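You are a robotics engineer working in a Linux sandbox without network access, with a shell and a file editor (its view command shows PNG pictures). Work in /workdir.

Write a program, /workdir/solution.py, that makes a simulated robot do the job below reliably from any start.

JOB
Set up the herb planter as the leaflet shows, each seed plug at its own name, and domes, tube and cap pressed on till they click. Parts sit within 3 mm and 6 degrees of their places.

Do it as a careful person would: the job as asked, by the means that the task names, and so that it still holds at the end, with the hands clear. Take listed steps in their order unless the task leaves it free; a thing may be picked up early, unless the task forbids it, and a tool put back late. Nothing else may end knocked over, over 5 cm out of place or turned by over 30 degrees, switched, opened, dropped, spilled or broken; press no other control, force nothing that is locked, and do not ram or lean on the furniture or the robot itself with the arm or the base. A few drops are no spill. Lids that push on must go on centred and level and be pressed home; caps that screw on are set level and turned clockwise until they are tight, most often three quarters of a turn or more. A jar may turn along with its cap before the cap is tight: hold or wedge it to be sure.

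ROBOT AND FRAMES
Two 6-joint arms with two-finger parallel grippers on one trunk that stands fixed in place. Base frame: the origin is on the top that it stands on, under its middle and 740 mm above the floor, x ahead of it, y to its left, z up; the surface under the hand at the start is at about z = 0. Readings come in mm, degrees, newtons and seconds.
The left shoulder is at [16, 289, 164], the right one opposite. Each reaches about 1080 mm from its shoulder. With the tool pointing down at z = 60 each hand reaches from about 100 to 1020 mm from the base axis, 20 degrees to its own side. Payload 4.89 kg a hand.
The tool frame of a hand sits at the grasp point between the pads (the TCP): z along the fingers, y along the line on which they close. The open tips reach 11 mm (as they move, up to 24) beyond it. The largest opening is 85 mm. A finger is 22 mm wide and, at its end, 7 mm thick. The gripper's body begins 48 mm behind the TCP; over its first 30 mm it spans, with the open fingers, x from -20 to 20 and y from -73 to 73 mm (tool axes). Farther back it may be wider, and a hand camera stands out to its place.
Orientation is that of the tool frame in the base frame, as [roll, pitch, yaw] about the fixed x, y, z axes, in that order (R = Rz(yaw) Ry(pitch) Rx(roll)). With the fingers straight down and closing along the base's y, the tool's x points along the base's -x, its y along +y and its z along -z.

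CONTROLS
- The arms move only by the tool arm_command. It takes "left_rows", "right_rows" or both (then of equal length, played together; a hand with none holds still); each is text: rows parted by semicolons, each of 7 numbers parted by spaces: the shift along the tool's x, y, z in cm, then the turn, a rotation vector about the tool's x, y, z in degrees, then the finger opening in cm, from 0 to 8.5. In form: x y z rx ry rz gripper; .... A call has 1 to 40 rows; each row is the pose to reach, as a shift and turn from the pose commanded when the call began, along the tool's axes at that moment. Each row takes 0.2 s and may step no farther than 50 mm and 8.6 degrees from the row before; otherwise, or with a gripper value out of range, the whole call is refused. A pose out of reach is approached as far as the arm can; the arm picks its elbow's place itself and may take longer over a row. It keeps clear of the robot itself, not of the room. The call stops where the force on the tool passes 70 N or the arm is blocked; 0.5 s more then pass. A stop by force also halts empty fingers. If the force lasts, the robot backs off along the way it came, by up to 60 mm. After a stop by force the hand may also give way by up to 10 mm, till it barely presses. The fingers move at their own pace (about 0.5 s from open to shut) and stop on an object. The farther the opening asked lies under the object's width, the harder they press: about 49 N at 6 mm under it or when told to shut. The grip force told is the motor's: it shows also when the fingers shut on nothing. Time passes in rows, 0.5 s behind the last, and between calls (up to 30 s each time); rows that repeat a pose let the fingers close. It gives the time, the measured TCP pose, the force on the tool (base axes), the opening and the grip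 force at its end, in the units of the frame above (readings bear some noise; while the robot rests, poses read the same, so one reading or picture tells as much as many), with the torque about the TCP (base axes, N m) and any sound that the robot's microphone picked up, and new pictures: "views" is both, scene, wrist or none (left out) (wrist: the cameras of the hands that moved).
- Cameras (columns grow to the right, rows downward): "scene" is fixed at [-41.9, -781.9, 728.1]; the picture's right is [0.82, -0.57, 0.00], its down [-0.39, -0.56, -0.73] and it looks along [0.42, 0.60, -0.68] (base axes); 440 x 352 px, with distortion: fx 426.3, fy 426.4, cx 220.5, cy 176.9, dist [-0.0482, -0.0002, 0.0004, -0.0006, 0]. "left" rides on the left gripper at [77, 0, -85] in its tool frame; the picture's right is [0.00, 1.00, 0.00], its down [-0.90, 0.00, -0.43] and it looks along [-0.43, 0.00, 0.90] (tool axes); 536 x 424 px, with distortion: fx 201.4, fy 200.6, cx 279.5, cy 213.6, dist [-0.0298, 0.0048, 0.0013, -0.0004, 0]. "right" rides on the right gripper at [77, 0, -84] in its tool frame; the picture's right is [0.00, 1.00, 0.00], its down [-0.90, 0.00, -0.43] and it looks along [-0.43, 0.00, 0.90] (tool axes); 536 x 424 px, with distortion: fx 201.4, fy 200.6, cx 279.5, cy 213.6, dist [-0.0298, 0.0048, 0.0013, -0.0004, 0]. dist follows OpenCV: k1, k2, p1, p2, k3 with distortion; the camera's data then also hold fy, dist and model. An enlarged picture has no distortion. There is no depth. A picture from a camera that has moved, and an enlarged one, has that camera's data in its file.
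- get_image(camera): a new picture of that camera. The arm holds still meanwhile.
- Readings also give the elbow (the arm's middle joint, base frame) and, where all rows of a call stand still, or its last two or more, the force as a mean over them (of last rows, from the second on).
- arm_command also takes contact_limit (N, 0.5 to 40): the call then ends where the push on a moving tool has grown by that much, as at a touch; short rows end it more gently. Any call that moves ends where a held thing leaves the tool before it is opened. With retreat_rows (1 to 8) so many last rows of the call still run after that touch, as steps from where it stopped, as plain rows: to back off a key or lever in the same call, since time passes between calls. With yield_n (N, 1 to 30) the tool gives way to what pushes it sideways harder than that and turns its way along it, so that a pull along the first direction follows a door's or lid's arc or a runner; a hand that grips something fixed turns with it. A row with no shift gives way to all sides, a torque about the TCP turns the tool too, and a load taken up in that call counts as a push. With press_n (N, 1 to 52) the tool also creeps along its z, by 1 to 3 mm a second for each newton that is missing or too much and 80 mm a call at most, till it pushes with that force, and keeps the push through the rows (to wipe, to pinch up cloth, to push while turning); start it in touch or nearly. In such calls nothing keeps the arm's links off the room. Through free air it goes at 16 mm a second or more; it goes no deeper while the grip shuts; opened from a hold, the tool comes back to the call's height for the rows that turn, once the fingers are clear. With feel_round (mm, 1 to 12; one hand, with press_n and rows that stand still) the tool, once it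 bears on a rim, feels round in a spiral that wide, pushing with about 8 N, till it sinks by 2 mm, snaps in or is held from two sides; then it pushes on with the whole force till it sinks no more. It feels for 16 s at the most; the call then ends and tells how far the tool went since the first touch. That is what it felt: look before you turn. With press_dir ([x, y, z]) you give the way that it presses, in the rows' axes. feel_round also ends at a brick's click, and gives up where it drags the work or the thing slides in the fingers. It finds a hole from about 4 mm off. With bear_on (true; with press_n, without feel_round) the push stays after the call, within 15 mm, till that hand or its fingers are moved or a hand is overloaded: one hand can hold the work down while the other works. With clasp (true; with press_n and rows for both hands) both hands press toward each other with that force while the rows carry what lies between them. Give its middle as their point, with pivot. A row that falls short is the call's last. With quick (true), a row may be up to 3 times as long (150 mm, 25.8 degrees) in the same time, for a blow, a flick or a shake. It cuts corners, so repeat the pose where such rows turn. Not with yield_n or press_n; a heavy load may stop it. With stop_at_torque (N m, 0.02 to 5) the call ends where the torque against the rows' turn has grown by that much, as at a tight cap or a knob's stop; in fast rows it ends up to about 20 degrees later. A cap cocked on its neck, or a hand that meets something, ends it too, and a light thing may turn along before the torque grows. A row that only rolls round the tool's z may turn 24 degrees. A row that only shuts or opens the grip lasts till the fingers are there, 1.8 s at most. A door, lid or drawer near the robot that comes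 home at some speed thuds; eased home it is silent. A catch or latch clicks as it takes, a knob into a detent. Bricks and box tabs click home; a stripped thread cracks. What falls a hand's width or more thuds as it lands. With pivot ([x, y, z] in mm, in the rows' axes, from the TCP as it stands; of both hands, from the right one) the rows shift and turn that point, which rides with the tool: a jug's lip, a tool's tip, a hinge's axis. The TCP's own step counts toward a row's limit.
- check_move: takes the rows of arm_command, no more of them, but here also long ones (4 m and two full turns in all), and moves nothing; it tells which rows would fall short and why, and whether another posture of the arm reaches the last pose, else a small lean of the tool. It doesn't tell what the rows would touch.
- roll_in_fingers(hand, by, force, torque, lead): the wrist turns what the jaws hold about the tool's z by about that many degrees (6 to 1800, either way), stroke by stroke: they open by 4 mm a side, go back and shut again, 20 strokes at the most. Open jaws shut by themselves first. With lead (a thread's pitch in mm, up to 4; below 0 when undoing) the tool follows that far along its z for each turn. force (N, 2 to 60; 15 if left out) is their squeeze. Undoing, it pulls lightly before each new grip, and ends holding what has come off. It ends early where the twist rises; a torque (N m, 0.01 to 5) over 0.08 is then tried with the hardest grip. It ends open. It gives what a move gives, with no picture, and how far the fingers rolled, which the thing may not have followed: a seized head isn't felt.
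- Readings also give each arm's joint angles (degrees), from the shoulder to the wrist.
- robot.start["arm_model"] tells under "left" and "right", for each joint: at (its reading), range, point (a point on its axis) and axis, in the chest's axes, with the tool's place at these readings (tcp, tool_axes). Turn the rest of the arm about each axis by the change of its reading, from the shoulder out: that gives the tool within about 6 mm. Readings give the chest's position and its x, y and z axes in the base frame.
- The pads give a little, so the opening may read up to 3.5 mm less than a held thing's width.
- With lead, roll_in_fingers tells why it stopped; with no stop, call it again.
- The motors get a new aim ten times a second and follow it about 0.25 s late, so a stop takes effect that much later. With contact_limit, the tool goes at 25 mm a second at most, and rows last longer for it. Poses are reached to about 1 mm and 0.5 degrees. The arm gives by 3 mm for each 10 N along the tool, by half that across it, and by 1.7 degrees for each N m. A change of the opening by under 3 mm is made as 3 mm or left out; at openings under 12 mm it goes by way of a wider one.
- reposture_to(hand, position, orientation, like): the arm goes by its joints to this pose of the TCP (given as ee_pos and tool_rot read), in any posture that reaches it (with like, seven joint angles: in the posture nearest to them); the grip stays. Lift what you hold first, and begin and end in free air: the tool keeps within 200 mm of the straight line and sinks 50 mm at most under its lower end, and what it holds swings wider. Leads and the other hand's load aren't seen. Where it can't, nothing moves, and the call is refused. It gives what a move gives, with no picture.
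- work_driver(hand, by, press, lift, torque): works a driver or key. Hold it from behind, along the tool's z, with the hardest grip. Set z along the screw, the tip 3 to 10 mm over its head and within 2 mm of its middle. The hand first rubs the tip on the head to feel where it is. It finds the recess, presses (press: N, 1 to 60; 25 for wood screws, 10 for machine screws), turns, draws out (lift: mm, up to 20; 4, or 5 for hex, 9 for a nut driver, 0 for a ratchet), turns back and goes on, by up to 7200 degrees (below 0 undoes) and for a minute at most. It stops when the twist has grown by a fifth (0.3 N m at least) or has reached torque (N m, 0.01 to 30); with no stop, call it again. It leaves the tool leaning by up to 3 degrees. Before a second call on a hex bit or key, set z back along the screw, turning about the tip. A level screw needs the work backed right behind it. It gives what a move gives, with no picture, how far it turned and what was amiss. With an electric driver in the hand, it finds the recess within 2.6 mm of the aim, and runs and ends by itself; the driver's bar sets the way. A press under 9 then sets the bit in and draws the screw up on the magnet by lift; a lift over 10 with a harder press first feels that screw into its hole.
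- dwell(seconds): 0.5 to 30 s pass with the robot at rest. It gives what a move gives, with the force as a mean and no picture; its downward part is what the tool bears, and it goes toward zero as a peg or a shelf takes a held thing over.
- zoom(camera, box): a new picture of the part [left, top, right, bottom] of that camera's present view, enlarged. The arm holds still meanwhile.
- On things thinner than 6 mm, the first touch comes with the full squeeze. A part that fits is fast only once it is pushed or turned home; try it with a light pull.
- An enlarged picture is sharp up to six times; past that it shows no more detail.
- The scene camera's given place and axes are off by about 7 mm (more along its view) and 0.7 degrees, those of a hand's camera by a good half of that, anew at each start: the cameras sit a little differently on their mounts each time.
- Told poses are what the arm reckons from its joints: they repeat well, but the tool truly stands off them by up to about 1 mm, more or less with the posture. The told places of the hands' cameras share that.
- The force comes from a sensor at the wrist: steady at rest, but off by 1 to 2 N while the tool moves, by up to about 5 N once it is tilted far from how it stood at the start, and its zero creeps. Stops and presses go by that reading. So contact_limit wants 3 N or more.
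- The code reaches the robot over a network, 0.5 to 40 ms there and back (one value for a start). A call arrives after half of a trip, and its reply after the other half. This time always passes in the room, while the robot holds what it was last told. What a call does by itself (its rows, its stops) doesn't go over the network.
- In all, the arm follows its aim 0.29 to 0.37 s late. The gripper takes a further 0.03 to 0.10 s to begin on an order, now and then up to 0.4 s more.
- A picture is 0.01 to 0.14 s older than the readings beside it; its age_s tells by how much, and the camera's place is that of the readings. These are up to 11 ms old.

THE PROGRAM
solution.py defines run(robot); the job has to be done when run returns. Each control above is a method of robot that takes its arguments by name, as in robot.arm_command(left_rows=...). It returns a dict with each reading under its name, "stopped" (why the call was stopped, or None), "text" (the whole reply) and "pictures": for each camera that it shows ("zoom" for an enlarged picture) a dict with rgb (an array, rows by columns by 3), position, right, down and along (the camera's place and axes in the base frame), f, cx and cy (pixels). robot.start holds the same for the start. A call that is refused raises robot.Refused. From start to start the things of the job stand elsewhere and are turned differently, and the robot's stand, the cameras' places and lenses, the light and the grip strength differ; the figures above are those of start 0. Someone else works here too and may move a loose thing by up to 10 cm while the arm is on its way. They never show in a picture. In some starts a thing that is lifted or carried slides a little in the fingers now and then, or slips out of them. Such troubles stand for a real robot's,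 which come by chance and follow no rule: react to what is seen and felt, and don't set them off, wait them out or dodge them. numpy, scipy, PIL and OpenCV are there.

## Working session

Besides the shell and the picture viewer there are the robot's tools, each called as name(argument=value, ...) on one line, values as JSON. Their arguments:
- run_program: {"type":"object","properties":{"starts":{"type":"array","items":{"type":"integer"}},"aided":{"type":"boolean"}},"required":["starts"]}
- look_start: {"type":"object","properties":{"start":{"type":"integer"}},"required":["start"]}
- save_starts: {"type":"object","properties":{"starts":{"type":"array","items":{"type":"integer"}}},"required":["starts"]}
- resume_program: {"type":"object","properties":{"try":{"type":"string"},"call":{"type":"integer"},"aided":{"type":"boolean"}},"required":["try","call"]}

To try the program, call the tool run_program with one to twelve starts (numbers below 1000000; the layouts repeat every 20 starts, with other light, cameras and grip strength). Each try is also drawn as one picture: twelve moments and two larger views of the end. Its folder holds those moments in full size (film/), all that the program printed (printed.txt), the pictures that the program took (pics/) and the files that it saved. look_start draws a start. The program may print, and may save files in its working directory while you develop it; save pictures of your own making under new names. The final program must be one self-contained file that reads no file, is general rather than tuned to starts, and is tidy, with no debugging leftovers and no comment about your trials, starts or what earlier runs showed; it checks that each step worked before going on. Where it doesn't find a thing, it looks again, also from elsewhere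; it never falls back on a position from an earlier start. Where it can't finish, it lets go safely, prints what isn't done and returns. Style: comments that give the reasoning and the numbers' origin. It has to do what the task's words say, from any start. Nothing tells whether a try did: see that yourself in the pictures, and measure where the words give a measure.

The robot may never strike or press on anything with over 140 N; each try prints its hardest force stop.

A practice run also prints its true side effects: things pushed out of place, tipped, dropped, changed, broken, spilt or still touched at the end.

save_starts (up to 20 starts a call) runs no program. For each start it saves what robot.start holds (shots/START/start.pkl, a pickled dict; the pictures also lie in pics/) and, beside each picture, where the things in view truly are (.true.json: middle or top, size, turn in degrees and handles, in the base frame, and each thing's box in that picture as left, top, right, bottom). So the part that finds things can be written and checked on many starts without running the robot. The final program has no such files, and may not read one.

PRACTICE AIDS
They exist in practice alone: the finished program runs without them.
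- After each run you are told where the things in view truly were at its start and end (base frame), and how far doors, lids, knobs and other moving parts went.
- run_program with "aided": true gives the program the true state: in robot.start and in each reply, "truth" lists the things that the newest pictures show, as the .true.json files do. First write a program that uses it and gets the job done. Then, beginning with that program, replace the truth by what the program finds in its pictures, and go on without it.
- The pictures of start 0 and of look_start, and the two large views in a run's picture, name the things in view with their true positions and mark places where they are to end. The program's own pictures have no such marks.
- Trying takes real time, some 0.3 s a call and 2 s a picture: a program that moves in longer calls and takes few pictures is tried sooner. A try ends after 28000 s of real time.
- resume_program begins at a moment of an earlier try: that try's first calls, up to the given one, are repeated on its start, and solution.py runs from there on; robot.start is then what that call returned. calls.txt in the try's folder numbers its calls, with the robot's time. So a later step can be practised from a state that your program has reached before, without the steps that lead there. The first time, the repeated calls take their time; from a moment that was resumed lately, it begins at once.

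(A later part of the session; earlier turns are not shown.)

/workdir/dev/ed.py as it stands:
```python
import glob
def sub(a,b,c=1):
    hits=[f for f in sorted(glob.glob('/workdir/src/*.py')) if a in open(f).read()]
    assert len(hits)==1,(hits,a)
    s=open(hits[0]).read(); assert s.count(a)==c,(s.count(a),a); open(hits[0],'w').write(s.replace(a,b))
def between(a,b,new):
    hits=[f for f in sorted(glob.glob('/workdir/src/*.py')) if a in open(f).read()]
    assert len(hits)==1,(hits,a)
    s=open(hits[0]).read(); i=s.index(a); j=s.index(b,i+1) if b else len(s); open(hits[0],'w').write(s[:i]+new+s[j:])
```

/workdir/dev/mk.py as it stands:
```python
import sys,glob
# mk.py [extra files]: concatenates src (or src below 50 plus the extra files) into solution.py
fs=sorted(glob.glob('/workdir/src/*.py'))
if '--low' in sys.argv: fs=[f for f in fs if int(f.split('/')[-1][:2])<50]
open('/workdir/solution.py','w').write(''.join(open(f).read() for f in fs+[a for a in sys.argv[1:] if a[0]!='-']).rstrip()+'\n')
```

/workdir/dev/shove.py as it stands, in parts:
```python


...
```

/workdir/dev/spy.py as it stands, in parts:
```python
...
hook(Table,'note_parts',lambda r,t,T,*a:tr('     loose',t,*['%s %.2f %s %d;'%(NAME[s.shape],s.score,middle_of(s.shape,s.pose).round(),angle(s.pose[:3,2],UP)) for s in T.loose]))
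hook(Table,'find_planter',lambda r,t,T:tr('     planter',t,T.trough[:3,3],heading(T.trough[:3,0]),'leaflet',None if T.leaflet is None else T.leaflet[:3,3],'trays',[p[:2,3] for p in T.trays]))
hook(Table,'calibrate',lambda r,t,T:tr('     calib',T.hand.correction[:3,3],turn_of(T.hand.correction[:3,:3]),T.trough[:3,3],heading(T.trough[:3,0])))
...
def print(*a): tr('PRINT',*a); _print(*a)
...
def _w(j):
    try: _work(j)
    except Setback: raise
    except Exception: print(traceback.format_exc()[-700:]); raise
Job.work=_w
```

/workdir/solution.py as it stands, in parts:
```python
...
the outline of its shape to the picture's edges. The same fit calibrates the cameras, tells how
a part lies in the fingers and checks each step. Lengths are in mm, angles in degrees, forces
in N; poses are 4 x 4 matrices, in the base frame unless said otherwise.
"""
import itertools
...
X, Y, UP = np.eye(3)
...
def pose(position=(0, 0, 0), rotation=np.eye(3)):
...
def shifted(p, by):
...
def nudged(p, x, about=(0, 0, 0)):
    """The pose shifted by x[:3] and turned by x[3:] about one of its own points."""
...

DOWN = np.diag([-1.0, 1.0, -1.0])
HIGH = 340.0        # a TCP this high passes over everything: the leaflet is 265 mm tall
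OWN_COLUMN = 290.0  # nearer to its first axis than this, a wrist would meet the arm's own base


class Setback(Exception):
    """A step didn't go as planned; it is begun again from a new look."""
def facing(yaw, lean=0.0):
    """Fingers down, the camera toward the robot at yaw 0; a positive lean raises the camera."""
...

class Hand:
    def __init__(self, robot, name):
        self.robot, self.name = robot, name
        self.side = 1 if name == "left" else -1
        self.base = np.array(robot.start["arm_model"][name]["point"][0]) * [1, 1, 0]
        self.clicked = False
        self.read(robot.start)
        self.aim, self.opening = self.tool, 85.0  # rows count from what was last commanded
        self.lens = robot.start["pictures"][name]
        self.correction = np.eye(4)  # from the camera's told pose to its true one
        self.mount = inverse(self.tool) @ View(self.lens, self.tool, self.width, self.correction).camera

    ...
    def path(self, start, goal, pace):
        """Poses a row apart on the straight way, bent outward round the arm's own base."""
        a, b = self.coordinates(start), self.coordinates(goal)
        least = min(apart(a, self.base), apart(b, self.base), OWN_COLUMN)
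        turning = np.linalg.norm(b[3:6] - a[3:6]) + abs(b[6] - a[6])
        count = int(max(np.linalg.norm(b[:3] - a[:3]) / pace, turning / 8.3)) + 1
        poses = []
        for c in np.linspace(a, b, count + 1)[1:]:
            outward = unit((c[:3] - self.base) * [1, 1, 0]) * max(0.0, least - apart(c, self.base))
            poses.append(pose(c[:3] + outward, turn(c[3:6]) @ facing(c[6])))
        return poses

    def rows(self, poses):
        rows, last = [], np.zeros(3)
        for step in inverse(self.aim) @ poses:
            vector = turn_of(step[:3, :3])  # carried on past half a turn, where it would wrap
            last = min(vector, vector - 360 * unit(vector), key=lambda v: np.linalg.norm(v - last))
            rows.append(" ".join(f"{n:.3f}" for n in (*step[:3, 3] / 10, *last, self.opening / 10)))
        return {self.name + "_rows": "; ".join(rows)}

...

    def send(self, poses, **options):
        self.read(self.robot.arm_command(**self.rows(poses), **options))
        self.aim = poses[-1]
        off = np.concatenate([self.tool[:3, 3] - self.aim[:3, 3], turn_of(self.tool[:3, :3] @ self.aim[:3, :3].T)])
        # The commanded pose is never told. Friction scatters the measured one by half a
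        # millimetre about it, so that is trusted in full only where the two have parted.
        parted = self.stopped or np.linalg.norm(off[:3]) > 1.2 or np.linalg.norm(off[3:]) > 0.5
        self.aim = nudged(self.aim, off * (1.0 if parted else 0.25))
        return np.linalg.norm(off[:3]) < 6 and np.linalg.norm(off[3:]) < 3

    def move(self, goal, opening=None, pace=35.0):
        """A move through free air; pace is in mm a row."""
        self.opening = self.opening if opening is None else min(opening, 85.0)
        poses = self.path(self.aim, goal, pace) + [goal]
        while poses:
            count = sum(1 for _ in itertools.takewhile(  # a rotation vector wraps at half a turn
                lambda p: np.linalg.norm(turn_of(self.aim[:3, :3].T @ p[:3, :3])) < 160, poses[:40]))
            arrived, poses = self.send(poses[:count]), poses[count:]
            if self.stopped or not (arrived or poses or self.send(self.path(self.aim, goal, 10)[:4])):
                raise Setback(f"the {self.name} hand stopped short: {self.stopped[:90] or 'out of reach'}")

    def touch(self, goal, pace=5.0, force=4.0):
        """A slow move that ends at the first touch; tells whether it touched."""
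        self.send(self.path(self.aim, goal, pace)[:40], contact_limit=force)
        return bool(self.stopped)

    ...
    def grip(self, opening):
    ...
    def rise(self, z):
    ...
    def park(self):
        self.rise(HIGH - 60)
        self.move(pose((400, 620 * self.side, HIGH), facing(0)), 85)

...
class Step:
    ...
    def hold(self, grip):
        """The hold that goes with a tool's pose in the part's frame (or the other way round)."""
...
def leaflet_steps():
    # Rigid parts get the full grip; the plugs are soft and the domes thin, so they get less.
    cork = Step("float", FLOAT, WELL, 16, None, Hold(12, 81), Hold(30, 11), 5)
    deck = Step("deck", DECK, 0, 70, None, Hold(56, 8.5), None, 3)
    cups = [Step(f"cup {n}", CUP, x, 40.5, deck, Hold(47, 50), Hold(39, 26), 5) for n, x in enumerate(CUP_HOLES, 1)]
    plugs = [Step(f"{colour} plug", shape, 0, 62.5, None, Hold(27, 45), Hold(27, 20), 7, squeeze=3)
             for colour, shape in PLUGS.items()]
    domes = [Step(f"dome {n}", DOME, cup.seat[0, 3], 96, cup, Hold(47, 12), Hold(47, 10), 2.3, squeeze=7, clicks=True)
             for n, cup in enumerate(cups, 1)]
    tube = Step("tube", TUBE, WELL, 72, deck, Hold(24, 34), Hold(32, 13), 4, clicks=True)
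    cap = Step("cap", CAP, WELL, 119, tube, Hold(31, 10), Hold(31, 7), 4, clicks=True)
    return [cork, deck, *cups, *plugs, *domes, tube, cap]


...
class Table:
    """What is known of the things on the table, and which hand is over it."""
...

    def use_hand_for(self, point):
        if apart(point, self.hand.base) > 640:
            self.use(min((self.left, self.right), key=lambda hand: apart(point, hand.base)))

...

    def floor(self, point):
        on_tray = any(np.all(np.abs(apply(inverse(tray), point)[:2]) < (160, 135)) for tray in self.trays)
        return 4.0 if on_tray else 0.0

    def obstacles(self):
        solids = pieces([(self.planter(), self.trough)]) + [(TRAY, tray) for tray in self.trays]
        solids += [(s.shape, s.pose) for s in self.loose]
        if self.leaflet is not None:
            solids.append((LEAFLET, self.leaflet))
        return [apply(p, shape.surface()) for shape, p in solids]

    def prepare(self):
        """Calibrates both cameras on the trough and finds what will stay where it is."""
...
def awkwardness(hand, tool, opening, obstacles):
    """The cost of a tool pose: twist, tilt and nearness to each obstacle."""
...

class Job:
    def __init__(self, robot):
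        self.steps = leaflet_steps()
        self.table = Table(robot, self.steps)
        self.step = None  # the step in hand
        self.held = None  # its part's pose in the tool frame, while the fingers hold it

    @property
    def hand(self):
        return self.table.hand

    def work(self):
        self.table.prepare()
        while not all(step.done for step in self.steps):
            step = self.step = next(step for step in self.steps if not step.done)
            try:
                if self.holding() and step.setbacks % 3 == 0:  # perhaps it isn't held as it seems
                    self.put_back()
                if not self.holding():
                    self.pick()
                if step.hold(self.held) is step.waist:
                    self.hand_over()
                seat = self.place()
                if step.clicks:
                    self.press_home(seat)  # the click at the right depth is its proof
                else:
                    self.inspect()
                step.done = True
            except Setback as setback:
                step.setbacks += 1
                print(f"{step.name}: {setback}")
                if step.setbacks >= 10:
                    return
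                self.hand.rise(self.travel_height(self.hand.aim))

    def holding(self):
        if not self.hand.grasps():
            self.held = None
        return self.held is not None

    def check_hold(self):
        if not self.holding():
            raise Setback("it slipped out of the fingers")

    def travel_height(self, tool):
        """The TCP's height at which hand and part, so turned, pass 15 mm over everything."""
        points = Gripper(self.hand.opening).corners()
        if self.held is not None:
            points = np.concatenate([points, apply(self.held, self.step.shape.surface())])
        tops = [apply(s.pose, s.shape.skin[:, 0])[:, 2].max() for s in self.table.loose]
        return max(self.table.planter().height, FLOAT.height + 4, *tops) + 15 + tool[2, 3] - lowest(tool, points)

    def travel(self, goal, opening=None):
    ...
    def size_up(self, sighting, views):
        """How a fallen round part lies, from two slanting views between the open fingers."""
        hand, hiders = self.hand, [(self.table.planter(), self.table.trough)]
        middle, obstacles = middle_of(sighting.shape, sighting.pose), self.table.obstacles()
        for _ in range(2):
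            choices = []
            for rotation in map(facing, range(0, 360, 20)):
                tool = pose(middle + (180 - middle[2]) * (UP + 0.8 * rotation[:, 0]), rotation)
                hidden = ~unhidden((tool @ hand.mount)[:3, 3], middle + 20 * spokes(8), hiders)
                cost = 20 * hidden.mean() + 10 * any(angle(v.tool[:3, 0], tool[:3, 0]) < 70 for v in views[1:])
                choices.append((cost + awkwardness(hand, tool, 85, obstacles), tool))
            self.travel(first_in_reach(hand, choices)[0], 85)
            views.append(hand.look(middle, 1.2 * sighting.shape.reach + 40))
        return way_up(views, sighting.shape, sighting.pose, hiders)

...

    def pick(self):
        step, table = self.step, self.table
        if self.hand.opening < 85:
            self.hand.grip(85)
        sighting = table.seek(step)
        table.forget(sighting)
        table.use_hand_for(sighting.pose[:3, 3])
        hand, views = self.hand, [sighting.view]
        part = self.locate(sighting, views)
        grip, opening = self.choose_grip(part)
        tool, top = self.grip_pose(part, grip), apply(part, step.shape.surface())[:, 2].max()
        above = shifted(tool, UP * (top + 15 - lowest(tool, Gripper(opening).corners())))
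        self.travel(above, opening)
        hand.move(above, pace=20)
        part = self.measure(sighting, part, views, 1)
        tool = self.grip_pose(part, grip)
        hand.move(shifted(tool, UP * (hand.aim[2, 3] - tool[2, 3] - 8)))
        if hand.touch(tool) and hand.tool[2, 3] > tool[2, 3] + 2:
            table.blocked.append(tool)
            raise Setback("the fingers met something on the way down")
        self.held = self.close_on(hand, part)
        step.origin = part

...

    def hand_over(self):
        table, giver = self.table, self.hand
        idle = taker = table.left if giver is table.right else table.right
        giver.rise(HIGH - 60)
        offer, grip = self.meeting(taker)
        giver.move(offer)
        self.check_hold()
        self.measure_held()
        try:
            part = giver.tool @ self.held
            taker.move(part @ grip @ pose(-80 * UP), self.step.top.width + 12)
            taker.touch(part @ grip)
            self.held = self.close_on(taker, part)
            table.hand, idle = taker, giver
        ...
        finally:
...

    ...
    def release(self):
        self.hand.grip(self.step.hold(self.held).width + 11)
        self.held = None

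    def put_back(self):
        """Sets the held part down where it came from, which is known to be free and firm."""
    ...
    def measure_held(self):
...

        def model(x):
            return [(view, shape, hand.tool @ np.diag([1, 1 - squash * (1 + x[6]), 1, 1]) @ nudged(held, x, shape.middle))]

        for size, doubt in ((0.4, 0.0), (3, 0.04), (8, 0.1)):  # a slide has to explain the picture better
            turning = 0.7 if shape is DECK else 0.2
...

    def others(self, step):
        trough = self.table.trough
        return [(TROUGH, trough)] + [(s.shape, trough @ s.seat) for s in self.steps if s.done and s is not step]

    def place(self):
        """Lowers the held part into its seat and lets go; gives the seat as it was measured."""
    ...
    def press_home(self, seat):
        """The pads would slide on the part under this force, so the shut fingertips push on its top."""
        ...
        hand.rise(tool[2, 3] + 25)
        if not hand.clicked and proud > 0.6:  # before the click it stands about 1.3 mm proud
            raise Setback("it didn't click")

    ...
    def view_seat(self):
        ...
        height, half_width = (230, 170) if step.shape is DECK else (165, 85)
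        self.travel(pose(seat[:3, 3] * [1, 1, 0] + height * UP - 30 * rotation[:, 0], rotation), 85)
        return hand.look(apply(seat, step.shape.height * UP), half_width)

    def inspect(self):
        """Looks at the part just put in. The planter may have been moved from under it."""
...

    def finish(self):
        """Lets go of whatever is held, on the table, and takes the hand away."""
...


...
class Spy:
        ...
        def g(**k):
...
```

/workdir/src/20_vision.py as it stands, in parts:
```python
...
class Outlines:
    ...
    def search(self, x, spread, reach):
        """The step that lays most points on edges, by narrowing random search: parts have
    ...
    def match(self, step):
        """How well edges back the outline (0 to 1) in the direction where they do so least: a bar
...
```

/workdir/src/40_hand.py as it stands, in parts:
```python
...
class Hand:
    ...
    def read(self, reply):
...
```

run_program(starts=[7,18,3,12], aided=true)

```text
start 7: the program ran to its end; ended at 176 s after 86 calls; force stops 0; side effects: none; picture: runs/019_start7/film.png
truly, at the start (base frame, mm): herb trough middle [301.0, -100.0, 40.0], turned -87.0 degrees; cork float middle [215.0, 136.0, 53.0], turned -89.0 degrees; oak pot deck middle [408.0, 220.0, 22.0], turned -89.0 degrees; seed cup middle [301.0, 303.0, 35.0], turned -89.0 degrees; basil seed plug middle [204.0, -467.0, 29.0], turned -120.0 degrees; seed cup middle [303.0, 221.0, 35.0], turned -89.0 degrees; chives seed plug middle [198.0, -273.0, 29.0], turned 168.0 degrees; seed cup middle [418.0, -78.0, 31.0], turned -165.0 degrees; thyme seed plug middle [204.0, -387.0, 29.0], turned -40.0 degrees; seed dome middle [299.0, -307.0, 22.0], turned -90.0 degrees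; seed dome middle [299.0, -387.0, 22.0], turned -90.0 degrees; seed dome middle [299.0, -467.0, 22.0], turned -90.0 degrees; water level tube middle [211.0, 286.0, 32.0], turned -89.0 degrees; filler cap middle [399.0, -387.0, 13.0], turned -90.0 degrees; herb planter leaflet middle [585.0, -90.0, 133.0], turned -90.0 degrees; second herb planter tray middle [299.0, -387.0, 6.0], turned -90.0 degrees
truly, at the end (base frame, mm): herb trough middle [301.0, -100.0, 40.0], turned -87.0 degrees; cork float middle [306.0, -190.0, 65.0], turned -95.0 degrees; oak pot deck middle [408.0, 220.0, 22.0], turned -88.0 degrees; seed cup middle [301.0, 303.0, 35.0], turned -89.0 degrees; basil seed plug middle [204.0, -467.0, 29.0], turned -120.0 degrees; seed cup middle [303.0, 221.0, 35.0], turned -89.0 degrees; chives seed plug middle [198.0, -273.0, 29.0], turned 168.0 degrees; seed cup middle [418.0, -78.0, 31.0], turned -165.0 degrees; thyme seed plug middle [204.0, -387.0, 29.0], turned -40.0 degrees; seed dome middle [299.0, -307.0, 22.0], turned -90.0 degrees; seed dome middle [299.0, -387.0, 22.0], turned -90.0 degrees; seed dome middle [299.0, -467.0, 22.0], turned -90.0 degrees; filler cap middle [399.0, -387.0, 13.0], turned -90.0 degrees; blue t-shirt middle [299.0, 456.0, 39.0], its own corners (two of the hem, then the upper outer ends) [[303.0, 378.0, 7.0], [272.0, 461.0, 2.0], [398.0, 475.0, 1.0], [227.0, 399.0, 3.0]], the middle of its top edge [374.0, 516.0, 7.0], 15% lying open; second herb planter tray middle [299.0, -387.0, 6.0], turned -90.0 degrees
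SHOVED deck before
py", line 1639, in _s
    def _s(j,t): return _shove(j,'during',_sight(j,t))
                                          ~~~~~~^^^^^
  File "solution.py", line 1595, in w
    t=time.process_time(); r=f(*a,**k); post(r,time.process_time()-t,*a); return r
                             ~^^^^^^^^
  File "solution.py", line 1438, in sight_seat
    table.find_planter([(step.shape, self.held)])
    ~~~~~~~~~~~~~~~~~~^^^^^^^^^^^^^^^^^^^^^^^^^^^
  File "solution.py", line 1595, in w
    t=time.process_time(); r=f(*a,**k); post(r,time.process_time()-t,*a); return r
                                        ~~~~^^^^^^^^^^^^^^^^^^^^^^^^^^^^
TypeError: <lambda>() takes 3 positional arguments but 4 were given

Giving up: TypeError('<lambda>() takes 3 positional arguments but 4 were given')
Not done: deck, cup 1, cup 2, cup 3, green plug, purple plug, yellow plug, dome 1, dome 2, dome 3, tube, cap

start 18: the program ran to its end; ended at 257 s after 134 calls; force stops 0; side effects: none; picture: runs/019_start18/film.png
truly, at the start (base frame, mm): herb trough middle [321.0, -137.0, 40.0], turned 1.0 degrees; cork float middle [262.0, 73.0, 53.0], turned -87.0 degrees; oak pot deck middle [510.0, 212.0, 20.0], turned -169.0 degrees; seed cup middle [342.0, 243.0, 35.0], turned -87.0 degrees; basil seed plug middle [261.0, -524.0, 29.0], turned -121.0 degrees; seed cup middle [347.0, 161.0, 35.0], turned -87.0 degrees; chives seed plug middle [258.0, -262.0, 25.0], turned 49.0 degrees; seed cup middle [342.0, 53.0, 35.0], turned -21.0 degrees; thyme seed plug middle [262.0, -444.0, 29.0], turned -41.0 degrees; seed dome middle [330.0, -349.0, 22.0], turned -175.0 degrees; seed dome middle [357.0, -445.0, 22.0], turned -91.0 degrees; seed dome middle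 [356.0, -525.0, 22.0], turned -91.0 degrees; water level tube middle [253.0, 223.0, 32.0], turned -87.0 degrees; filler cap middle [457.0, -446.0, 13.0], turned -91.0 degrees; herb planter leaflet middle [641.0, -122.0, 133.0], turned -91.0 degrees; second herb planter tray middle [357.0, -445.0, 6.0], turned -91.0 degrees
truly, at the end (base frame, mm): herb trough middle [321.0, -137.0, 40.0], turned 1.0 degrees; cork float middle [412.0, -136.0, 65.0], turned -86.0 degrees; oak pot deck middle [321.0, -137.0, 76.0], turned 1.0 degrees; seed cup middle [237.0, -139.0, 71.0], turned -87.0 degrees; basil seed plug middle [261.0, -524.0, 29.0], turned -121.0 degrees; seed cup middle [347.0, 161.0, 35.0], turned -97.0 degrees; chives seed plug middle [258.0, -262.0, 25.0], turned 49.0 degrees; seed cup middle [342.0, 53.0, 35.0], turned -21.0 degrees; thyme seed plug middle [262.0, -444.0, 29.0], turned -41.0 degrees; seed dome middle [330.0, -349.0, 22.0], turned -175.0 degrees; seed dome middle [357.0, -445.0, 22.0], turned -91.0 degrees; seed dome middle [356.0, -525.0, 22.0], turned -91.0 degrees; water level tube middle [253.0, 223.0, 32.0], turned -87.0 degrees; filler cap middle [457.0, -446.0, 13.0], turned -91.0 degrees; blue t-shirt middle [349.0, 406.0, 39.0], its own corners (two of the hem, then the upper outer ends) [[353.0, 328.0, 7.0], [322.0, 411.0, 2.0], [448.0, 425.0, 1.0], [277.0, 349.0, 3.0]], the middle of its top edge [424.0, 466.0, 7.0], 15% lying open; second herb planter tray middle [357.0, -445.0, 6.0], turned -91.0 degrees
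SHOVED cup 2 before
py", line 1639, in _s
    def _s(j,t): return _shove(j,'during',_sight(j,t))
                                          ~~~~~~^^^^^
  File "solution.py", line 1595, in w
    t=time.process_time(); r=f(*a,**k); post(r,time.process_time()-t,*a); return r
                             ~^^^^^^^^
  File "solution.py", line 1438, in sight_seat
    table.find_planter([(step.shape, self.held)])
    ~~~~~~~~~~~~~~~~~~^^^^^^^^^^^^^^^^^^^^^^^^^^^
  File "solution.py", line 1595, in w
    t=time.process_time(); r=f(*a,**k); post(r,time.process_time()-t,*a); return r
                                        ~~~~^^^^^^^^^^^^^^^^^^^^^^^^^^^^
TypeError: <lambda>() takes 3 positional arguments but 4 were given

Giving up: TypeError('<lambda>() takes 3 positional arguments but 4 were given')
Not done: cup 2, cup 3, green plug, purple plug, yellow plug, dome 1, dome 2, dome 3, tube, cap

start 3: the program ran to its end; ended at 185 s after 86 calls; force stops 0; side effects: none; picture: runs/019_start3/film.png
truly, at the start (base frame, mm): herb trough middle [269.0, -80.0, 40.0], turned -93.0 degrees; cork float middle [203.0, 127.0, 53.0], turned -89.0 degrees; oak pot deck middle [397.0, 210.0, 22.0], turned -89.0 degrees; seed cup middle [290.0, 294.0, 35.0], turned -89.0 degrees; basil seed plug middle [203.0, -460.0, 29.0], turned -121.0 degrees; seed cup middle [292.0, 212.0, 35.0], turned -89.0 degrees; seed cup middle [398.0, -82.0, 31.0], turned 138.0 degrees; seed dome middle [299.0, -381.0, 22.0], turned -91.0 degrees; seed dome middle [298.0, -461.0, 22.0], turned -91.0 degrees; water level tube middle [201.0, 277.0, 32.0], turned -89.0 degrees; filler cap middle [399.0, -382.0, 13.0], turned -91.0 degrees; herb planter leaflet middle [574.0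, -46.0, 133.0], turned -89.0 degrees; first herb planter tray middle [297.0, 209.0, 8.0], turned -89.0 degrees
truly, at the end (base frame, mm): herb trough middle [269.0, -80.0, 40.0], turned -93.0 degrees; cork float middle [264.0, -170.0, 65.0], turned -92.0 degrees; oak pot deck middle [397.0, 210.0, 22.0], turned -89.0 degrees; seed cup middle [290.0, 294.0, 35.0], turned -89.0 degrees; basil seed plug middle [203.0, -460.0, 29.0], turned -121.0 degrees; seed cup middle [292.0, 212.0, 35.0], turned -89.0 degrees; chives seed plug middle [204.0, -314.0, 29.0], turned 100.0 degrees; seed cup middle [398.0, -82.0, 31.0], turned 138.0 degrees; thyme seed plug middle [204.0, -380.0, 29.0], turned -41.0 degrees; seed dome middle [300.0, -301.0, 22.0], turned -91.0 degrees; seed dome middle [299.0, -381.0, 22.0], turned -91.0 degrees; seed dome middle [298.0, -461.0, 22.0], turned -91.0 degrees; water level tube middle [201.0, 277.0, 32.0], turned -89.0 degrees; filler cap middle [399.0, -382.0, 13.0], turned -91.0 degrees; blue t-shirt middle [299.0, 456.0, 39.0], its own corners (two of the hem, then the upper outer ends) [[303.0, 378.0, 7.0], [272.0, 461.0, 2.0], [398.0, 475.0, 1.0], [227.0, 399.0, 3.0]], the middle of its top edge [374.0, 516.0, 7.0], 15% lying open; second herb planter tray middle [299.0, -381.0, 6.0], turned -91.0 degrees
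SHOVED deck before
py", line 1639, in _s
    def _s(j,t): return _shove(j,'during',_sight(j,t))
                                          ~~~~~~^^^^^
  File "solution.py", line 1595, in w
    t=time.process_time(); r=f(*a,**k); post(r,time.process_time()-t,*a); return r
                             ~^^^^^^^^
  File "solution.py", line 1438, in sight_seat
    table.find_planter([(step.shape, self.held)])
    ~~~~~~~~~~~~~~~~~~^^^^^^^^^^^^^^^^^^^^^^^^^^^
  File "solution.py", line 1595, in w
    t=time.process_time(); r=f(*a,**k); post(r,time.process_time()-t,*a); return r
                                        ~~~~^^^^^^^^^^^^^^^^^^^^^^^^^^^^
TypeError: <lambda>() takes 3 positional arguments but 4 were given

Giving up: TypeError('<lambda>() takes 3 positional arguments but 4 were given')
Not done: deck, cup 1, cup 2, cup 3, green plug, purple plug, yellow plug, dome 1, dome 2, dome 3, tube, cap

start 12: the program ran to its end; ended at 294 s after 168 calls; force stops 0; side effects: none; picture: runs/019_start12/film.png
truly, at the start (base frame, mm): herb trough middle [391.0, -68.0, 40.0], turned 35.0 degrees; cork float middle [311.0, 124.0, 53.0], turned -88.0 degrees; oak pot deck middle [504.0, 209.0, 22.0], turned -88.0 degrees; seed cup middle [396.0, 291.0, 35.0], turned -88.0 degrees; basil seed plug middle [293.0, -460.0, 29.0], turned -123.0 degrees; seed cup middle [399.0, 209.0, 35.0], turned -88.0 degrees; chives seed plug middle [286.0, -280.0, 29.0], turned -118.0 degrees; seed cup middle [414.0, 129.0, 35.0], turned -111.0 degrees; thyme seed plug middle [298.0, -380.0, 29.0], turned -43.0 degrees; seed dome middle [398.0, -306.0, 22.0], turned -93.0 degrees; seed dome middle [393.0, -386.0, 22.0], turned -93.0 degrees; seed dome middle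 [388.0, -466.0, 22.0], turned -93.0 degrees; water level tube middle [307.0, 274.0, 32.0], turned -88.0 degrees; filler cap middle [493.0, -392.0, 13.0], turned -93.0 degrees; first herb planter tray middle [404.0, 206.0, 8.0], turned -88.0 degrees; blue t-shirt middle [399.0, 455.0, 39.0], its own corners (two of the hem, then the upper outer ends) [[403.0, 378.0, 7.0], [372.0, 461.0, 2.0], [499.0, 475.0, 1.0], [327.0, 399.0, 3.0]], the middle of its top edge [474.0, 516.0, 7.0], 15% lying open
truly, at the end (base frame, mm): herb trough middle [391.0, -68.0, 40.0], turned 35.0 degrees; cork float middle [465.0, -16.0, 65.0], turned -83.0 degrees; oak pot deck middle [391.0, -68.0, 76.0], turned 35.0 degrees; seed cup middle [396.0, 291.0, 35.0], turned -88.0 degrees; basil seed plug middle [293.0, -460.0, 29.0], turned -123.0 degrees; seed cup middle [321.0, -117.0, 71.0], turned -104.0 degrees; chives seed plug middle [286.0, -280.0, 29.0], turned -118.0 degrees; seed cup middle [373.0, -82.0, 71.0], turned -76.0 degrees; thyme seed plug middle [298.0, -380.0, 29.0], turned -43.0 degrees; seed dome middle [398.0, -306.0, 22.0], turned -93.0 degrees; seed dome middle [393.0, -386.0, 22.0], turned -93.0 degrees; seed dome middle [388.0, -466.0, 22.0], turned -93.0 degrees; water level tube middle [307.0, 274.0, 32.0], turned -88.0 degrees; filler cap middle [493.0, -392.0, 13.0], turned -93.0 degrees; blue t-shirt middle [399.0, 455.0, 39.0], its own corners (two of the hem, then the upper outer ends) [[403.0, 378.0, 7.0], [372.0, 461.0, 2.0], [499.0, 475.0, 1.0], [327.0, 399.0, 3.0]], the middle of its top edge [474.0, 516.0, 7.0], 15% lying open; second herb planter tray middle [393.0, -386.0, 6.0], turned -93.0 degrees
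SHOVED float after
SHOVED cup 3 during
cup 3: it caught on the rim of its seat
py", line 1639, in _s
    def _s(j,t): return _shove(j,'during',_sight(j,t))
                                          ~~~~~~^^^^^
  File "solution.py", line 1595, in w
    t=time.process_time(); r=f(*a,**k); post(r,time.process_time()-t,*a); return r
                             ~^^^^^^^^
  File "solution.py", line 1438, in sight_seat
    table.find_planter([(step.shape, self.held)])
    ~~~~~~~~~~~~~~~~~~^^^^^^^^^^^^^^^^^^^^^^^^^^^
  File "solution.py", line 1595, in w
    t=time.process_time(); r=f(*a,**k); post(r,time.process_time()-t,*a); return r
                                        ~~~~^^^^^^^^^^^^^^^^^^^^^^^^^^^^
TypeError: <lambda>() takes 3 positional arguments but 4 were given

Giving up: TypeError('<lambda>() takes 3 positional arguments but 4 were given')
Not done: cup 3, green plug, purple plug, yellow plug, dome 1, dome 2, dome 3, tube, cap
```

```bash
cd /workdir && sed -i "s/hook(Table,'find_planter',lambda r,t,T:/hook(Table,'find_planter',lambda r,t,T,*a:/; s/format_exc()\[-700:\]/format_exc()[-400:]/" dev/spy.py && python dev/mk.py dev/spy.py dev/shove.py && python -c "import solution"
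```

```text
(no output)
```

run_program(starts=[7,18,3,12], aided=true)

```text
start 7: the program ran to its end; ended at 862 s after 500 calls; force stops 0; side effects: none; picture: runs/020_start7/film.png
truly, at the start (base frame, mm): herb trough middle [301.0, -100.0, 40.0], turned -87.0 degrees; cork float middle [215.0, 136.0, 53.0], turned -89.0 degrees; oak pot deck middle [408.0, 220.0, 22.0], turned -89.0 degrees; seed cup middle [301.0, 303.0, 35.0], turned -89.0 degrees; basil seed plug middle [204.0, -467.0, 29.0], turned -120.0 degrees; seed cup middle [303.0, 221.0, 35.0], turned -89.0 degrees; chives seed plug middle [198.0, -273.0, 29.0], turned 168.0 degrees; seed cup middle [418.0, -78.0, 31.0], turned -165.0 degrees; thyme seed plug middle [204.0, -387.0, 29.0], turned -40.0 degrees; seed dome middle [299.0, -307.0, 22.0], turned -90.0 degrees; seed dome middle [299.0, -387.0, 22.0], turned -90.0 degrees; seed dome middle [299.0, -467.0, 22.0], turned -90.0 degrees; water level tube middle [211.0, 286.0, 32.0], turned -89.0 degrees; filler cap middle [399.0, -387.0, 13.0], turned -90.0 degrees; herb planter leaflet middle [585.0, -90.0, 133.0], turned -90.0 degrees; second herb planter tray middle [299.0, -387.0, 6.0], turned -90.0 degrees
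truly, at the end (base frame, mm): herb trough middle [301.0, -100.0, 40.0], turned -87.0 degrees; cork float middle [307.0, -190.0, 65.0], turned -95.0 degrees; oak pot deck middle [301.0, -100.0, 76.0], turned -87.0 degrees; seed cup middle [301.0, -78.0, 71.0], turned -157.0 degrees; seed cup middle [296.0, -17.0, 71.0], turned -145.0 degrees; seed cup middle [303.0, -140.0, 71.0], turned 148.0 degrees; seed dome middle [296.0, -17.0, 114.0], turned -43.0 degrees; seed dome middle [304.0, -140.0, 116.0], turned -51.0 degrees; seed dome middle [301.0, -78.0, 114.0], turned -2.0 degrees; water level tube middle [306.0, -190.0, 100.0], turned -136.0 degrees; filler cap middle [306.0, -190.0, 128.0], turned -27.0 degrees; blue t-shirt middle [299.0, 456.0, 39.0], its own corners (two of the hem, then the upper outer ends) [[303.0, 378.0, 7.0], [272.0, 461.0, 2.0], [398.0, 475.0, 1.0], [227.0, 399.0, 3.0]], the middle of its top edge [374.0, 516.0, 7.0], 15% lying open; second herb planter tray middle [299.0, -387.0, 6.0], turned -90.0 degrees
SHOVED deck before
deck: the planter has been moved
SHOVED cup 3 before
cup 3: the planter has been moved
SHOVED dome 1 during
dome 1: it didn't stay on its seat
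SHOVED dome 3 after
tube: the planter has been moved
SHOVED tube during
tube: its seat wasn't there
tube: the planter has been moved
The planter is set up.

start 18: the program ran to its end; ended at 818 s after 497 calls; force stops 0; side effects: none; picture: runs/020_start18/film.png
truly, at the start (base frame, mm): herb trough middle [321.0, -137.0, 40.0], turned 1.0 degrees; cork float middle [262.0, 73.0, 53.0], turned -87.0 degrees; oak pot deck middle [510.0, 212.0, 20.0], turned -169.0 degrees; seed cup middle [342.0, 243.0, 35.0], turned -87.0 degrees; basil seed plug middle [261.0, -524.0, 29.0], turned -121.0 degrees; seed cup middle [347.0, 161.0, 35.0], turned -87.0 degrees; chives seed plug middle [258.0, -262.0, 25.0], turned 49.0 degrees; seed cup middle [342.0, 53.0, 35.0], turned -21.0 degrees; thyme seed plug middle [262.0, -444.0, 29.0], turned -41.0 degrees; seed dome middle [330.0, -349.0, 22.0], turned -175.0 degrees; seed dome middle [357.0, -445.0, 22.0], turned -91.0 degrees; seed dome middle [356.0, -525.0, 22.0], turned -91.0 degrees; water level tube middle [253.0, 223.0, 32.0], turned -87.0 degrees; filler cap middle [457.0, -446.0, 13.0], turned -91.0 degrees; herb planter leaflet middle [641.0, -122.0, 133.0], turned -91.0 degrees; second herb planter tray middle [357.0, -445.0, 6.0], turned -91.0 degrees
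truly, at the end (base frame, mm): herb trough middle [321.0, -137.0, 40.0], turned 1.0 degrees; cork float middle [411.0, -135.0, 65.0], turned -86.0 degrees; oak pot deck middle [322.0, -137.0, 76.0], turned 1.0 degrees; seed cup middle [238.0, -138.0, 71.0], turned -69.0 degrees; seed cup middle [300.0, -137.0, 71.0], turned -77.0 degrees; seed cup middle [362.0, -136.0, 71.0], turned -7.0 degrees; seed dome middle [238.0, -138.0, 114.0], turned 156.0 degrees; seed dome middle [362.0, -136.0, 114.0], turned -71.0 degrees; seed dome middle [300.0, -137.0, 114.0], turned -44.0 degrees; water level tube middle [412.0, -135.0, 100.0], turned -79.0 degrees; filler cap middle [412.0, -135.0, 128.0], turned -114.0 degrees; blue t-shirt middle [349.0, 406.0, 39.0], its own corners (two of the hem, then the upper outer ends) [[353.0, 328.0, 7.0], [322.0, 411.0, 2.0], [448.0, 425.0, 1.0], [277.0, 349.0, 3.0]], the middle of its top edge [424.0, 466.0, 7.0], 15% lying open; second herb planter tray middle [357.0, -445.0, 6.0], turned -91.0 degrees
SHOVED cup 2 before
cup 2: the planter has been moved
cup 3: it isn't where it was seen
SHOVED purple plug during
purple plug: it doesn't sit in its place
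SHOVED yellow plug before
yellow plug: the planter has been moved
SHOVED dome 2 during
dome 2: its seat wasn't there
dome 2: the planter has been moved
SHOVED cap after
cap: it didn't stay on its seat
cap: the planter has been moved
The planter is set up.

start 3: the program ran to its end; ended at 802 s after 467 calls; force stops 0; side effects: none; picture: runs/020_start3/film.png
truly, at the start (base frame, mm): herb trough middle [269.0, -80.0, 40.0], turned -93.0 degrees; cork float middle [203.0, 127.0, 53.0], turned -89.0 degrees; oak pot deck middle [397.0, 210.0, 22.0], turned -89.0 degrees; seed cup middle [290.0, 294.0, 35.0], turned -89.0 degrees; basil seed plug middle [203.0, -460.0, 29.0], turned -121.0 degrees; seed cup middle [292.0, 212.0, 35.0], turned -89.0 degrees; seed cup middle [398.0, -82.0, 31.0], turned 138.0 degrees; seed dome middle [299.0, -381.0, 22.0], turned -91.0 degrees; seed dome middle [298.0, -461.0, 22.0], turned -91.0 degrees; water level tube middle [201.0, 277.0, 32.0], turned -89.0 degrees; filler cap middle [399.0, -382.0, 13.0], turned -91.0 degrees; herb planter leaflet middle [574.0, -46.0, 133.0], turned -89.0 degrees; first herb planter tray middle [297.0, 209.0, 8.0], turned -89.0 degrees
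truly, at the end (base frame, mm): herb trough middle [269.0, -80.0, 40.0], turned -93.0 degrees; cork float middle [264.0, -170.0, 65.0], turned -92.0 degrees; oak pot deck middle [268.0, -79.0, 76.0], turned -93.0 degrees; seed cup middle [267.0, -119.0, 71.0], turned 80.0 degrees; seed dome middle [267.0, -119.0, 114.0], turned -18.0 degrees; water level tube middle [264.0, -169.0, 100.0], turned -131.0 degrees; filler cap middle [264.0, -169.0, 128.0], turned -42.0 degrees; blue t-shirt middle [299.0, 456.0, 39.0], its own corners (two of the hem, then the upper outer ends) [[303.0, 378.0, 7.0], [272.0, 461.0, 2.0], [398.0, 475.0, 1.0], [227.0, 399.0, 3.0]], the middle of its top edge [374.0, 516.0, 7.0], 15% lying open; second herb planter tray middle [299.0, -381.0, 6.0], turned -91.0 degrees
SHOVED deck before
deck: the planter has been moved
SHOVED cup 2 before
cup 2: the planter has been moved
SHOVED dome 1 during
dome 1: it caught on the rim of its seat
dome 1: the planter has been moved
SHOVED dome 3 during
dome 3: its seat wasn't there
dome 3: the planter has been moved
SHOVED cap after
cap: it didn't stay on its seat
The planter is set up.

start 12: the program ran to its end; ended at 748 s after 445 calls; force stops 0; side effects: none; picture: runs/020_start12/film.png
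truly, at the start (base frame, mm): herb trough middle [391.0, -68.0, 40.0], turned 35.0 degrees; cork float middle [311.0, 124.0, 53.0], turned -88.0 degrees; oak pot deck middle [504.0, 209.0, 22.0], turned -88.0 degrees; seed cup middle [396.0, 291.0, 35.0], turned -88.0 degrees; basil seed plug middle [293.0, -460.0, 29.0], turned -123.0 degrees; seed cup middle [399.0, 209.0, 35.0], turned -88.0 degrees; chives seed plug middle [286.0, -280.0, 29.0], turned -118.0 degrees; seed cup middle [414.0, 129.0, 35.0], turned -111.0 degrees; thyme seed plug middle [298.0, -380.0, 29.0], turned -43.0 degrees; seed dome middle [398.0, -306.0, 22.0], turned -93.0 degrees; seed dome middle [393.0, -386.0, 22.0], turned -93.0 degrees; seed dome middle [388.0, -466.0, 22.0], turned -93.0 degrees; water level tube middle [307.0, 274.0, 32.0], turned -88.0 degrees; filler cap middle [493.0, -392.0, 13.0], turned -93.0 degrees; first herb planter tray middle [404.0, 206.0, 8.0], turned -88.0 degrees; blue t-shirt middle [399.0, 455.0, 39.0], its own corners (two of the hem, then the upper outer ends) [[403.0, 378.0, 7.0], [372.0, 461.0, 2.0], [499.0, 475.0, 1.0], [327.0, 399.0, 3.0]], the middle of its top edge [474.0, 516.0, 7.0], 15% lying open
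truly, at the end (base frame, mm): herb trough middle [391.0, -68.0, 40.0], turned 35.0 degrees; cork float middle [464.0, -17.0, 65.0], turned -83.0 degrees; oak pot deck middle [391.0, -68.0, 76.0], turned 35.0 degrees; seed cup middle [424.0, -45.0, 71.0], turned -86.0 degrees; seed cup middle [323.0, -116.0, 71.0], turned -104.0 degrees; seed cup middle [373.0, -80.0, 71.0], turned -107.0 degrees; seed dome middle [373.0, -80.0, 114.0], turned -109.0 degrees; seed dome middle [424.0, -45.0, 114.0], turned -83.0 degrees; seed dome middle [323.0, -116.0, 114.0], turned -68.0 degrees; water level tube middle [464.0, -16.0, 100.0], turned -64.0 degrees; filler cap middle [464.0, -16.0, 128.0], turned -69.0 degrees; blue t-shirt middle [399.0, 455.0, 39.0], its own corners (two of the hem, then the upper outer ends) [[403.0, 378.0, 7.0], [372.0, 461.0, 2.0], [499.0, 475.0, 1.0], [327.0, 399.0, 3.0]], the middle of its top edge [474.0, 516.0, 7.0], 15% lying open; second herb planter tray middle [393.0, -386.0, 6.0], turned -93.0 degrees
SHOVED float after
SHOVED cup 3 during
cup 3: it caught on the rim of its seat
cup 3: the planter has been moved
SHOVED green plug before
green plug: the planter has been moved
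SHOVED purple plug during
purple plug: its seat wasn't there
purple plug: the planter has been moved
SHOVED dome 1 before
dome 1: the planter has been moved
The planter is set up.
```

```bash
cd /workdir && grep "dome 3 press_home" runs/020_start7/trace.txt | cut -c1-140; python - <<'E'
import glob,re,collections
C=collections.Counter(); F=collections.Counter()
for f in sorted(glob.glob('runs/01[578]_*/trace.txt')+glob.glob('runs/020_*/trace.txt')):
    T=open(f).read().split('\n')
    for s in ('dome 1','dome 2','dome 3','tube','cap'):
        L=[l for l in T if re.match(r'\d+ [\d.]+ '+s+' ',l)]
        if not any('press_home/press' in l for l in L): continue
        h=[l for l in L if 'snap' in l or 'click' in l]
        C[len(h)]+=1
        if len(h)!=1: print(f,s,len(h))
        else: F[(s[:4],h[0].split(s+' ')[1].split()[0].replace('_p/',''),re.search(r'w [\d.-]+ [\d.-]+ (\d*)',h[0]).group(1))]+=1
print(C); print(sorted(F.items()))
E
```

```text
379 650.1 dome 3 press_home/move [285.1, -97.8, 177.4] [-179.8, 0.0, -131.7] F [0.4, -0.3, -0.9] w 0.0 36.2    
380 652.4 dome 3 press_home/touch [285.3, -97.9, 154.6] [-179.8, 0.0, -131.7] F [0.2, 0.1, -0.3] w 0.0 36.3   stopped in row 7 (right hand):
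381 653.9 dome 3 press_home/press [285.3, -97.8, 154.2] [-179.9, 0.2, -131.7] F [-1.9, -1.9, 10.9] w 0.0 38.7 12   
382 655.4 dome 3 press_home/press [285.3, -97.8, 153.9] [-179.9, 0.4, -131.7] F [-3.3, -3.4, 18.5] w 0.0 38.5 20   
383 656.9 dome 3 press_home/press [285.4, -97.8, 153.7] [-179.8, 0.6, -131.7] F [-6.9, -6.5, 31.8] w 0.0 39.0 30   
384 658.4 dome 3 press_home/press [285.4, -97.9, 153.5] [-179.8, 1.0, -131.7] F [-7.1, -6.1, 38.7] w 0.0 38.7 40   
385 661.1 dome 3 press_home/press [285.5, -97.8, 153.4] [-179.8, 1.3, -131.6] F [-10.2, -8.8, 52.0] w 0.0 39.0 51   
386 662.4 dome 3 press_home/press [285.5, -97.7, 154.1] [-179.9, 0.1, -131.7] F [-1.4, -1.5, 5.8] w 0.0 36.6 2   
387 663.7 dome 3 press_home/rise/move [285.3, -97.6, 179.7] [-179.8, 0.0, -131.7] F [-0.3, -0.2, -1.2] w 0.0 36.4    
runs/020_start7/trace.txt dome 3 0
Counter({1: 123, 0: 1})
[(('cap', 'place/touch', ''), 2), (('cap', 'press_home/press', '20'), 9), (('cap', 'press_home/press', '30'), 13), (('dome', 'place/touch', ''), 18), (('dome', 'press_home/press', '12'), 1), (('dome', 'press_home/press', '20'), 26), (('dome', 'press_home/press', '30'), 29), (('tube', 'press_home/press', '20'), 6), (('tube', 'press_home/press', '30'), 17), (('tube', 'press_home/press', '40'), 2)]
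```

```bash
cd /workdir && cat > /tmp/e.py <<'E'
exec(open('/workdir/dev/ed.py').read())
sub('''        if not hand.clicked and proud > 0.6:  # before the click it stands about 1.3 mm proud
''','''        # Until it clicks it stands about 1.3 mm proud; only after an earlier attempt can it be home already.
        if not (hand.clicked or (step.setbacks and proud < 0.6)):
''')
between('''class Job:''','''    def holding(''','''class Job:
    """Works through the leaflet's steps."""
    ATTEMPTS = 10  # for each step

    def __init__(self, robot):
        self.steps = leaflet_steps()
        self.table = Table(robot, self.steps)
        self.step = None  # the step in hand
        self.held = None  # its part's pose in the tool frame, while the fingers hold it

    @property
    def hand(self):
        return self.table.hand

    def work(self):
        self.table.prepare()
        while not all(step.done for step in self.steps):
            step = self.step = next(step for step in self.steps if not step.done)
            try:
                self.attempt()
                step.done = True
            except Setback as setback:
                step.setbacks += 1
                print(f"{step.name}: {setback}")
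                if step.setbacks >= self.ATTEMPTS:
                    return

    def attempt(self):
        """Does the step, going on from whatever state a setback has left."""
        step = self.step
        if step.setbacks:
            self.hand.rise(self.travel_height(self.hand.aim))
        if self.holding() and step.setbacks % 3 == 0:  # perhaps it isn't held as it seems
            self.put_back()
        if not self.holding():
            self.pick()
        if step.hold(self.held) is step.waist:
            self.hand_over()
        seat = self.place()
        if step.clicks:
            self.press_home(seat)  # the click at the right depth is its proof
        else:
            self.inspect()

''')
between('''    def finish(self):''',None,'''    def let_go(self):
        """Sets down whatever is still held: where it came from, or else straight below."""
        hand = self.hand
        try:
            if self.holding():
                self.put_back()
        except Setback:
            hand.touch(shifted(hand.aim, -hand.aim[2, 3] * UP), pace=10)
            hand.grip(hand.width + LET_GO)


def run(robot):
    job = Job(robot)
    for stage in (job.work, job.let_go, lambda: job.hand.park()):
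        try:
            stage()
        except Exception as trouble:  # whatever it is, the hand still has to let go and get clear
            print(f"Giving up: {trouble!r}")
    missing = [step.name for step in job.steps if not step.done]
    print("Not done: " + ", ".join(missing) if missing else "The planter is set up.")
''')
sub('''DOWN = np.diag([-1.0, 1.0, -1.0])
''','''DOWN = np.diag([-1.0, 1.0, -1.0])
OPEN = 85.0         # the jaws' largest opening
LET_GO = 11.0       # opening by this much frees a part, pads' give and all, and clears its neighbours
MOST_ROWS = 40      # that one call takes
ROW_TURN = 8.3      # a row may turn by 8.6 degrees
''')
sub("self.hand.grip(self.step.hold(self.held).width + 11)","self.hand.grip(self.step.hold(self.held).width + LET_GO)")
sub("turning / 8.3","turning / ROW_TURN")
sub("poses[:40]","poses[:MOST_ROWS]")
sub("pace)[:40]","pace)[:MOST_ROWS]")
sub("self.tool, 85.0  #","self.tool, OPEN  #")
sub("min(opening, 85.0)","min(opening, OPEN)",2)
sub("facing(0)), 85)","facing(0)), OPEN)")
sub("awkwardness(hand, tool, 85, obstacles)","awkwardness(hand, tool, OPEN, obstacles)")
sub("choices)[0], 85)","choices)[0], OPEN)")
sub('''        if self.hand.opening < 85:
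            self.hand.grip(85)''','''        if self.hand.opening < OPEN:
            self.hand.grip(OPEN)''')
sub("rotation[:, 0], rotation), 85)","rotation[:, 0], rotation), OPEN)")
sub('''class Hand:
''','''class Hand:
    """One arm with its gripper and camera, moved by poses in the base frame."""

''')
sub('''    def rows(self, poses):
''','''    def rows(self, poses):
        """The poses as the argument of arm_command or check_move."""
''')
sub('''    def send(self, poses, **options):
''','''    def send(self, poses, **options):
        """Makes one call; tells whether the hand got to the last pose."""
''')
sub('''    def pick(self):
''','''    def pick(self):
        """Finds the part and grips it. The last look is from just above it, in case it was moved."""
''')
sub('''    def hand_over(self):
''','''    def hand_over(self):
        """Passes a part held by its waist to the other hand, which takes it by the top."""
''')
sub('''    def others(self, step):
''','''    def others(self, step):
        """The planter's solids without this step's part."""
''')
sub('''    def use_hand_for(self, point):
''','''    def use_hand_for(self, point):
        """Changes hands only where the arm would be too stretched to turn its tool freely."""
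''')
sub('''    def floor(self, point):
''','''    def floor(self, point):
        """Height of the table or of a tray's bottom under a point."""
''')
sub('''    def obstacles(self):
''','''    def obstacles(self):
        """Surface points of each thing that the hand has to keep clear of."""
''')
sub('''    # Rigid parts get the full grip; the plugs are soft and the domes thin, so they get less.
''','''    """The steps in the leaflet's order; the seats' heights follow from the stacked parts' sizes.

    Rigid parts get the full grip; the plugs are soft and the domes thin, so they get less. The
    plugs get their cups later, when the names on the deck have been read."""
''')
sub('''        def model(x):
            return [(view, shape, hand.tool @ np.diag([1, 1 - squash * (1 + x[6]), 1, 1]) @ nudged(held, x, shape.middle))]
''','''        def model(x):
            squashed = np.diag([1, 1 - squash * (1 + x[6]), 1, 1])
            return [(view, shape, hand.tool @ squashed @ nudged(held, x, shape.middle))]
''')
sub('''a part lies in the fingers and checks each step. Lengths are in mm, angles in degrees, forces
in N; poses are 4 x 4 matrices, in the base frame unless said otherwise.
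''','''a part lies in the fingers and checks each step. Such a fit is rated from 0 to 1: an outline on
real edges gets 0.4 or more and one on mere grain about 0.1, so the thresholds lie in between.

Lengths are in mm, angles in degrees, forces in N; poses are 4 x 4 matrices, in the base frame
unless said otherwise.
''')
E
python /tmp/e.py && python dev/mk.py && awk 'length>120{print FILENAME": "FNR": "length}' solution.py; python - <<'E'
import ast,re,collections,builtins
s=open('/workdir/solution.py').read(); t=ast.parse(s)
names=collections.Counter(re.findall(r'[A-Za-z_]\w*',s))
defs=[n.name for n in ast.walk(t) if isinstance(n,(ast.FunctionDef,ast.ClassDef))]+[n.attr for n in ast.walk(t) if isinstance(n,ast.Attribute) and isinstance(n.ctx,ast.Store)]+[n.id for n in ast.walk(t) if isinstance(n,ast.Name) and isinstance(n.ctx,ast.Store)]
print('once:',sorted({d for d in defs if names[d]==1}))
import solution
for f in ast.walk(t):
    if isinstance(f,ast.FunctionDef):
        st={n.id for n in ast.walk(f) if isinstance(n,ast.Name) and isinstance(n.ctx,ast.Store)}|{a.arg for a in ast.walk(f) if isinstance(a,ast.arg)}
        ld={n.id for n in ast.walk(f) if isinstance(n,ast.Name) and isinstance(n.ctx,ast.Load)}
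        if st-ld-{'_','self'}: print('unused',f.name,st-ld-{'_','self'})
        und=ld-st-set(vars(solution))-set(vars(builtins))-{g.name for g in ast.walk(f) if isinstance(g,ast.FunctionDef)}
        if und and f.col_offset<=4 and f.name not in('cells','placed','errors'): print('undefined',f.name,und)
E
grep -n "truth\|open(\|pickle\|imwrite" solution.py; wc -l solution.py
```

```text
once: ['run']
undefined run {'trouble'}
undefined work {'setback'}
1593 solution.py
```

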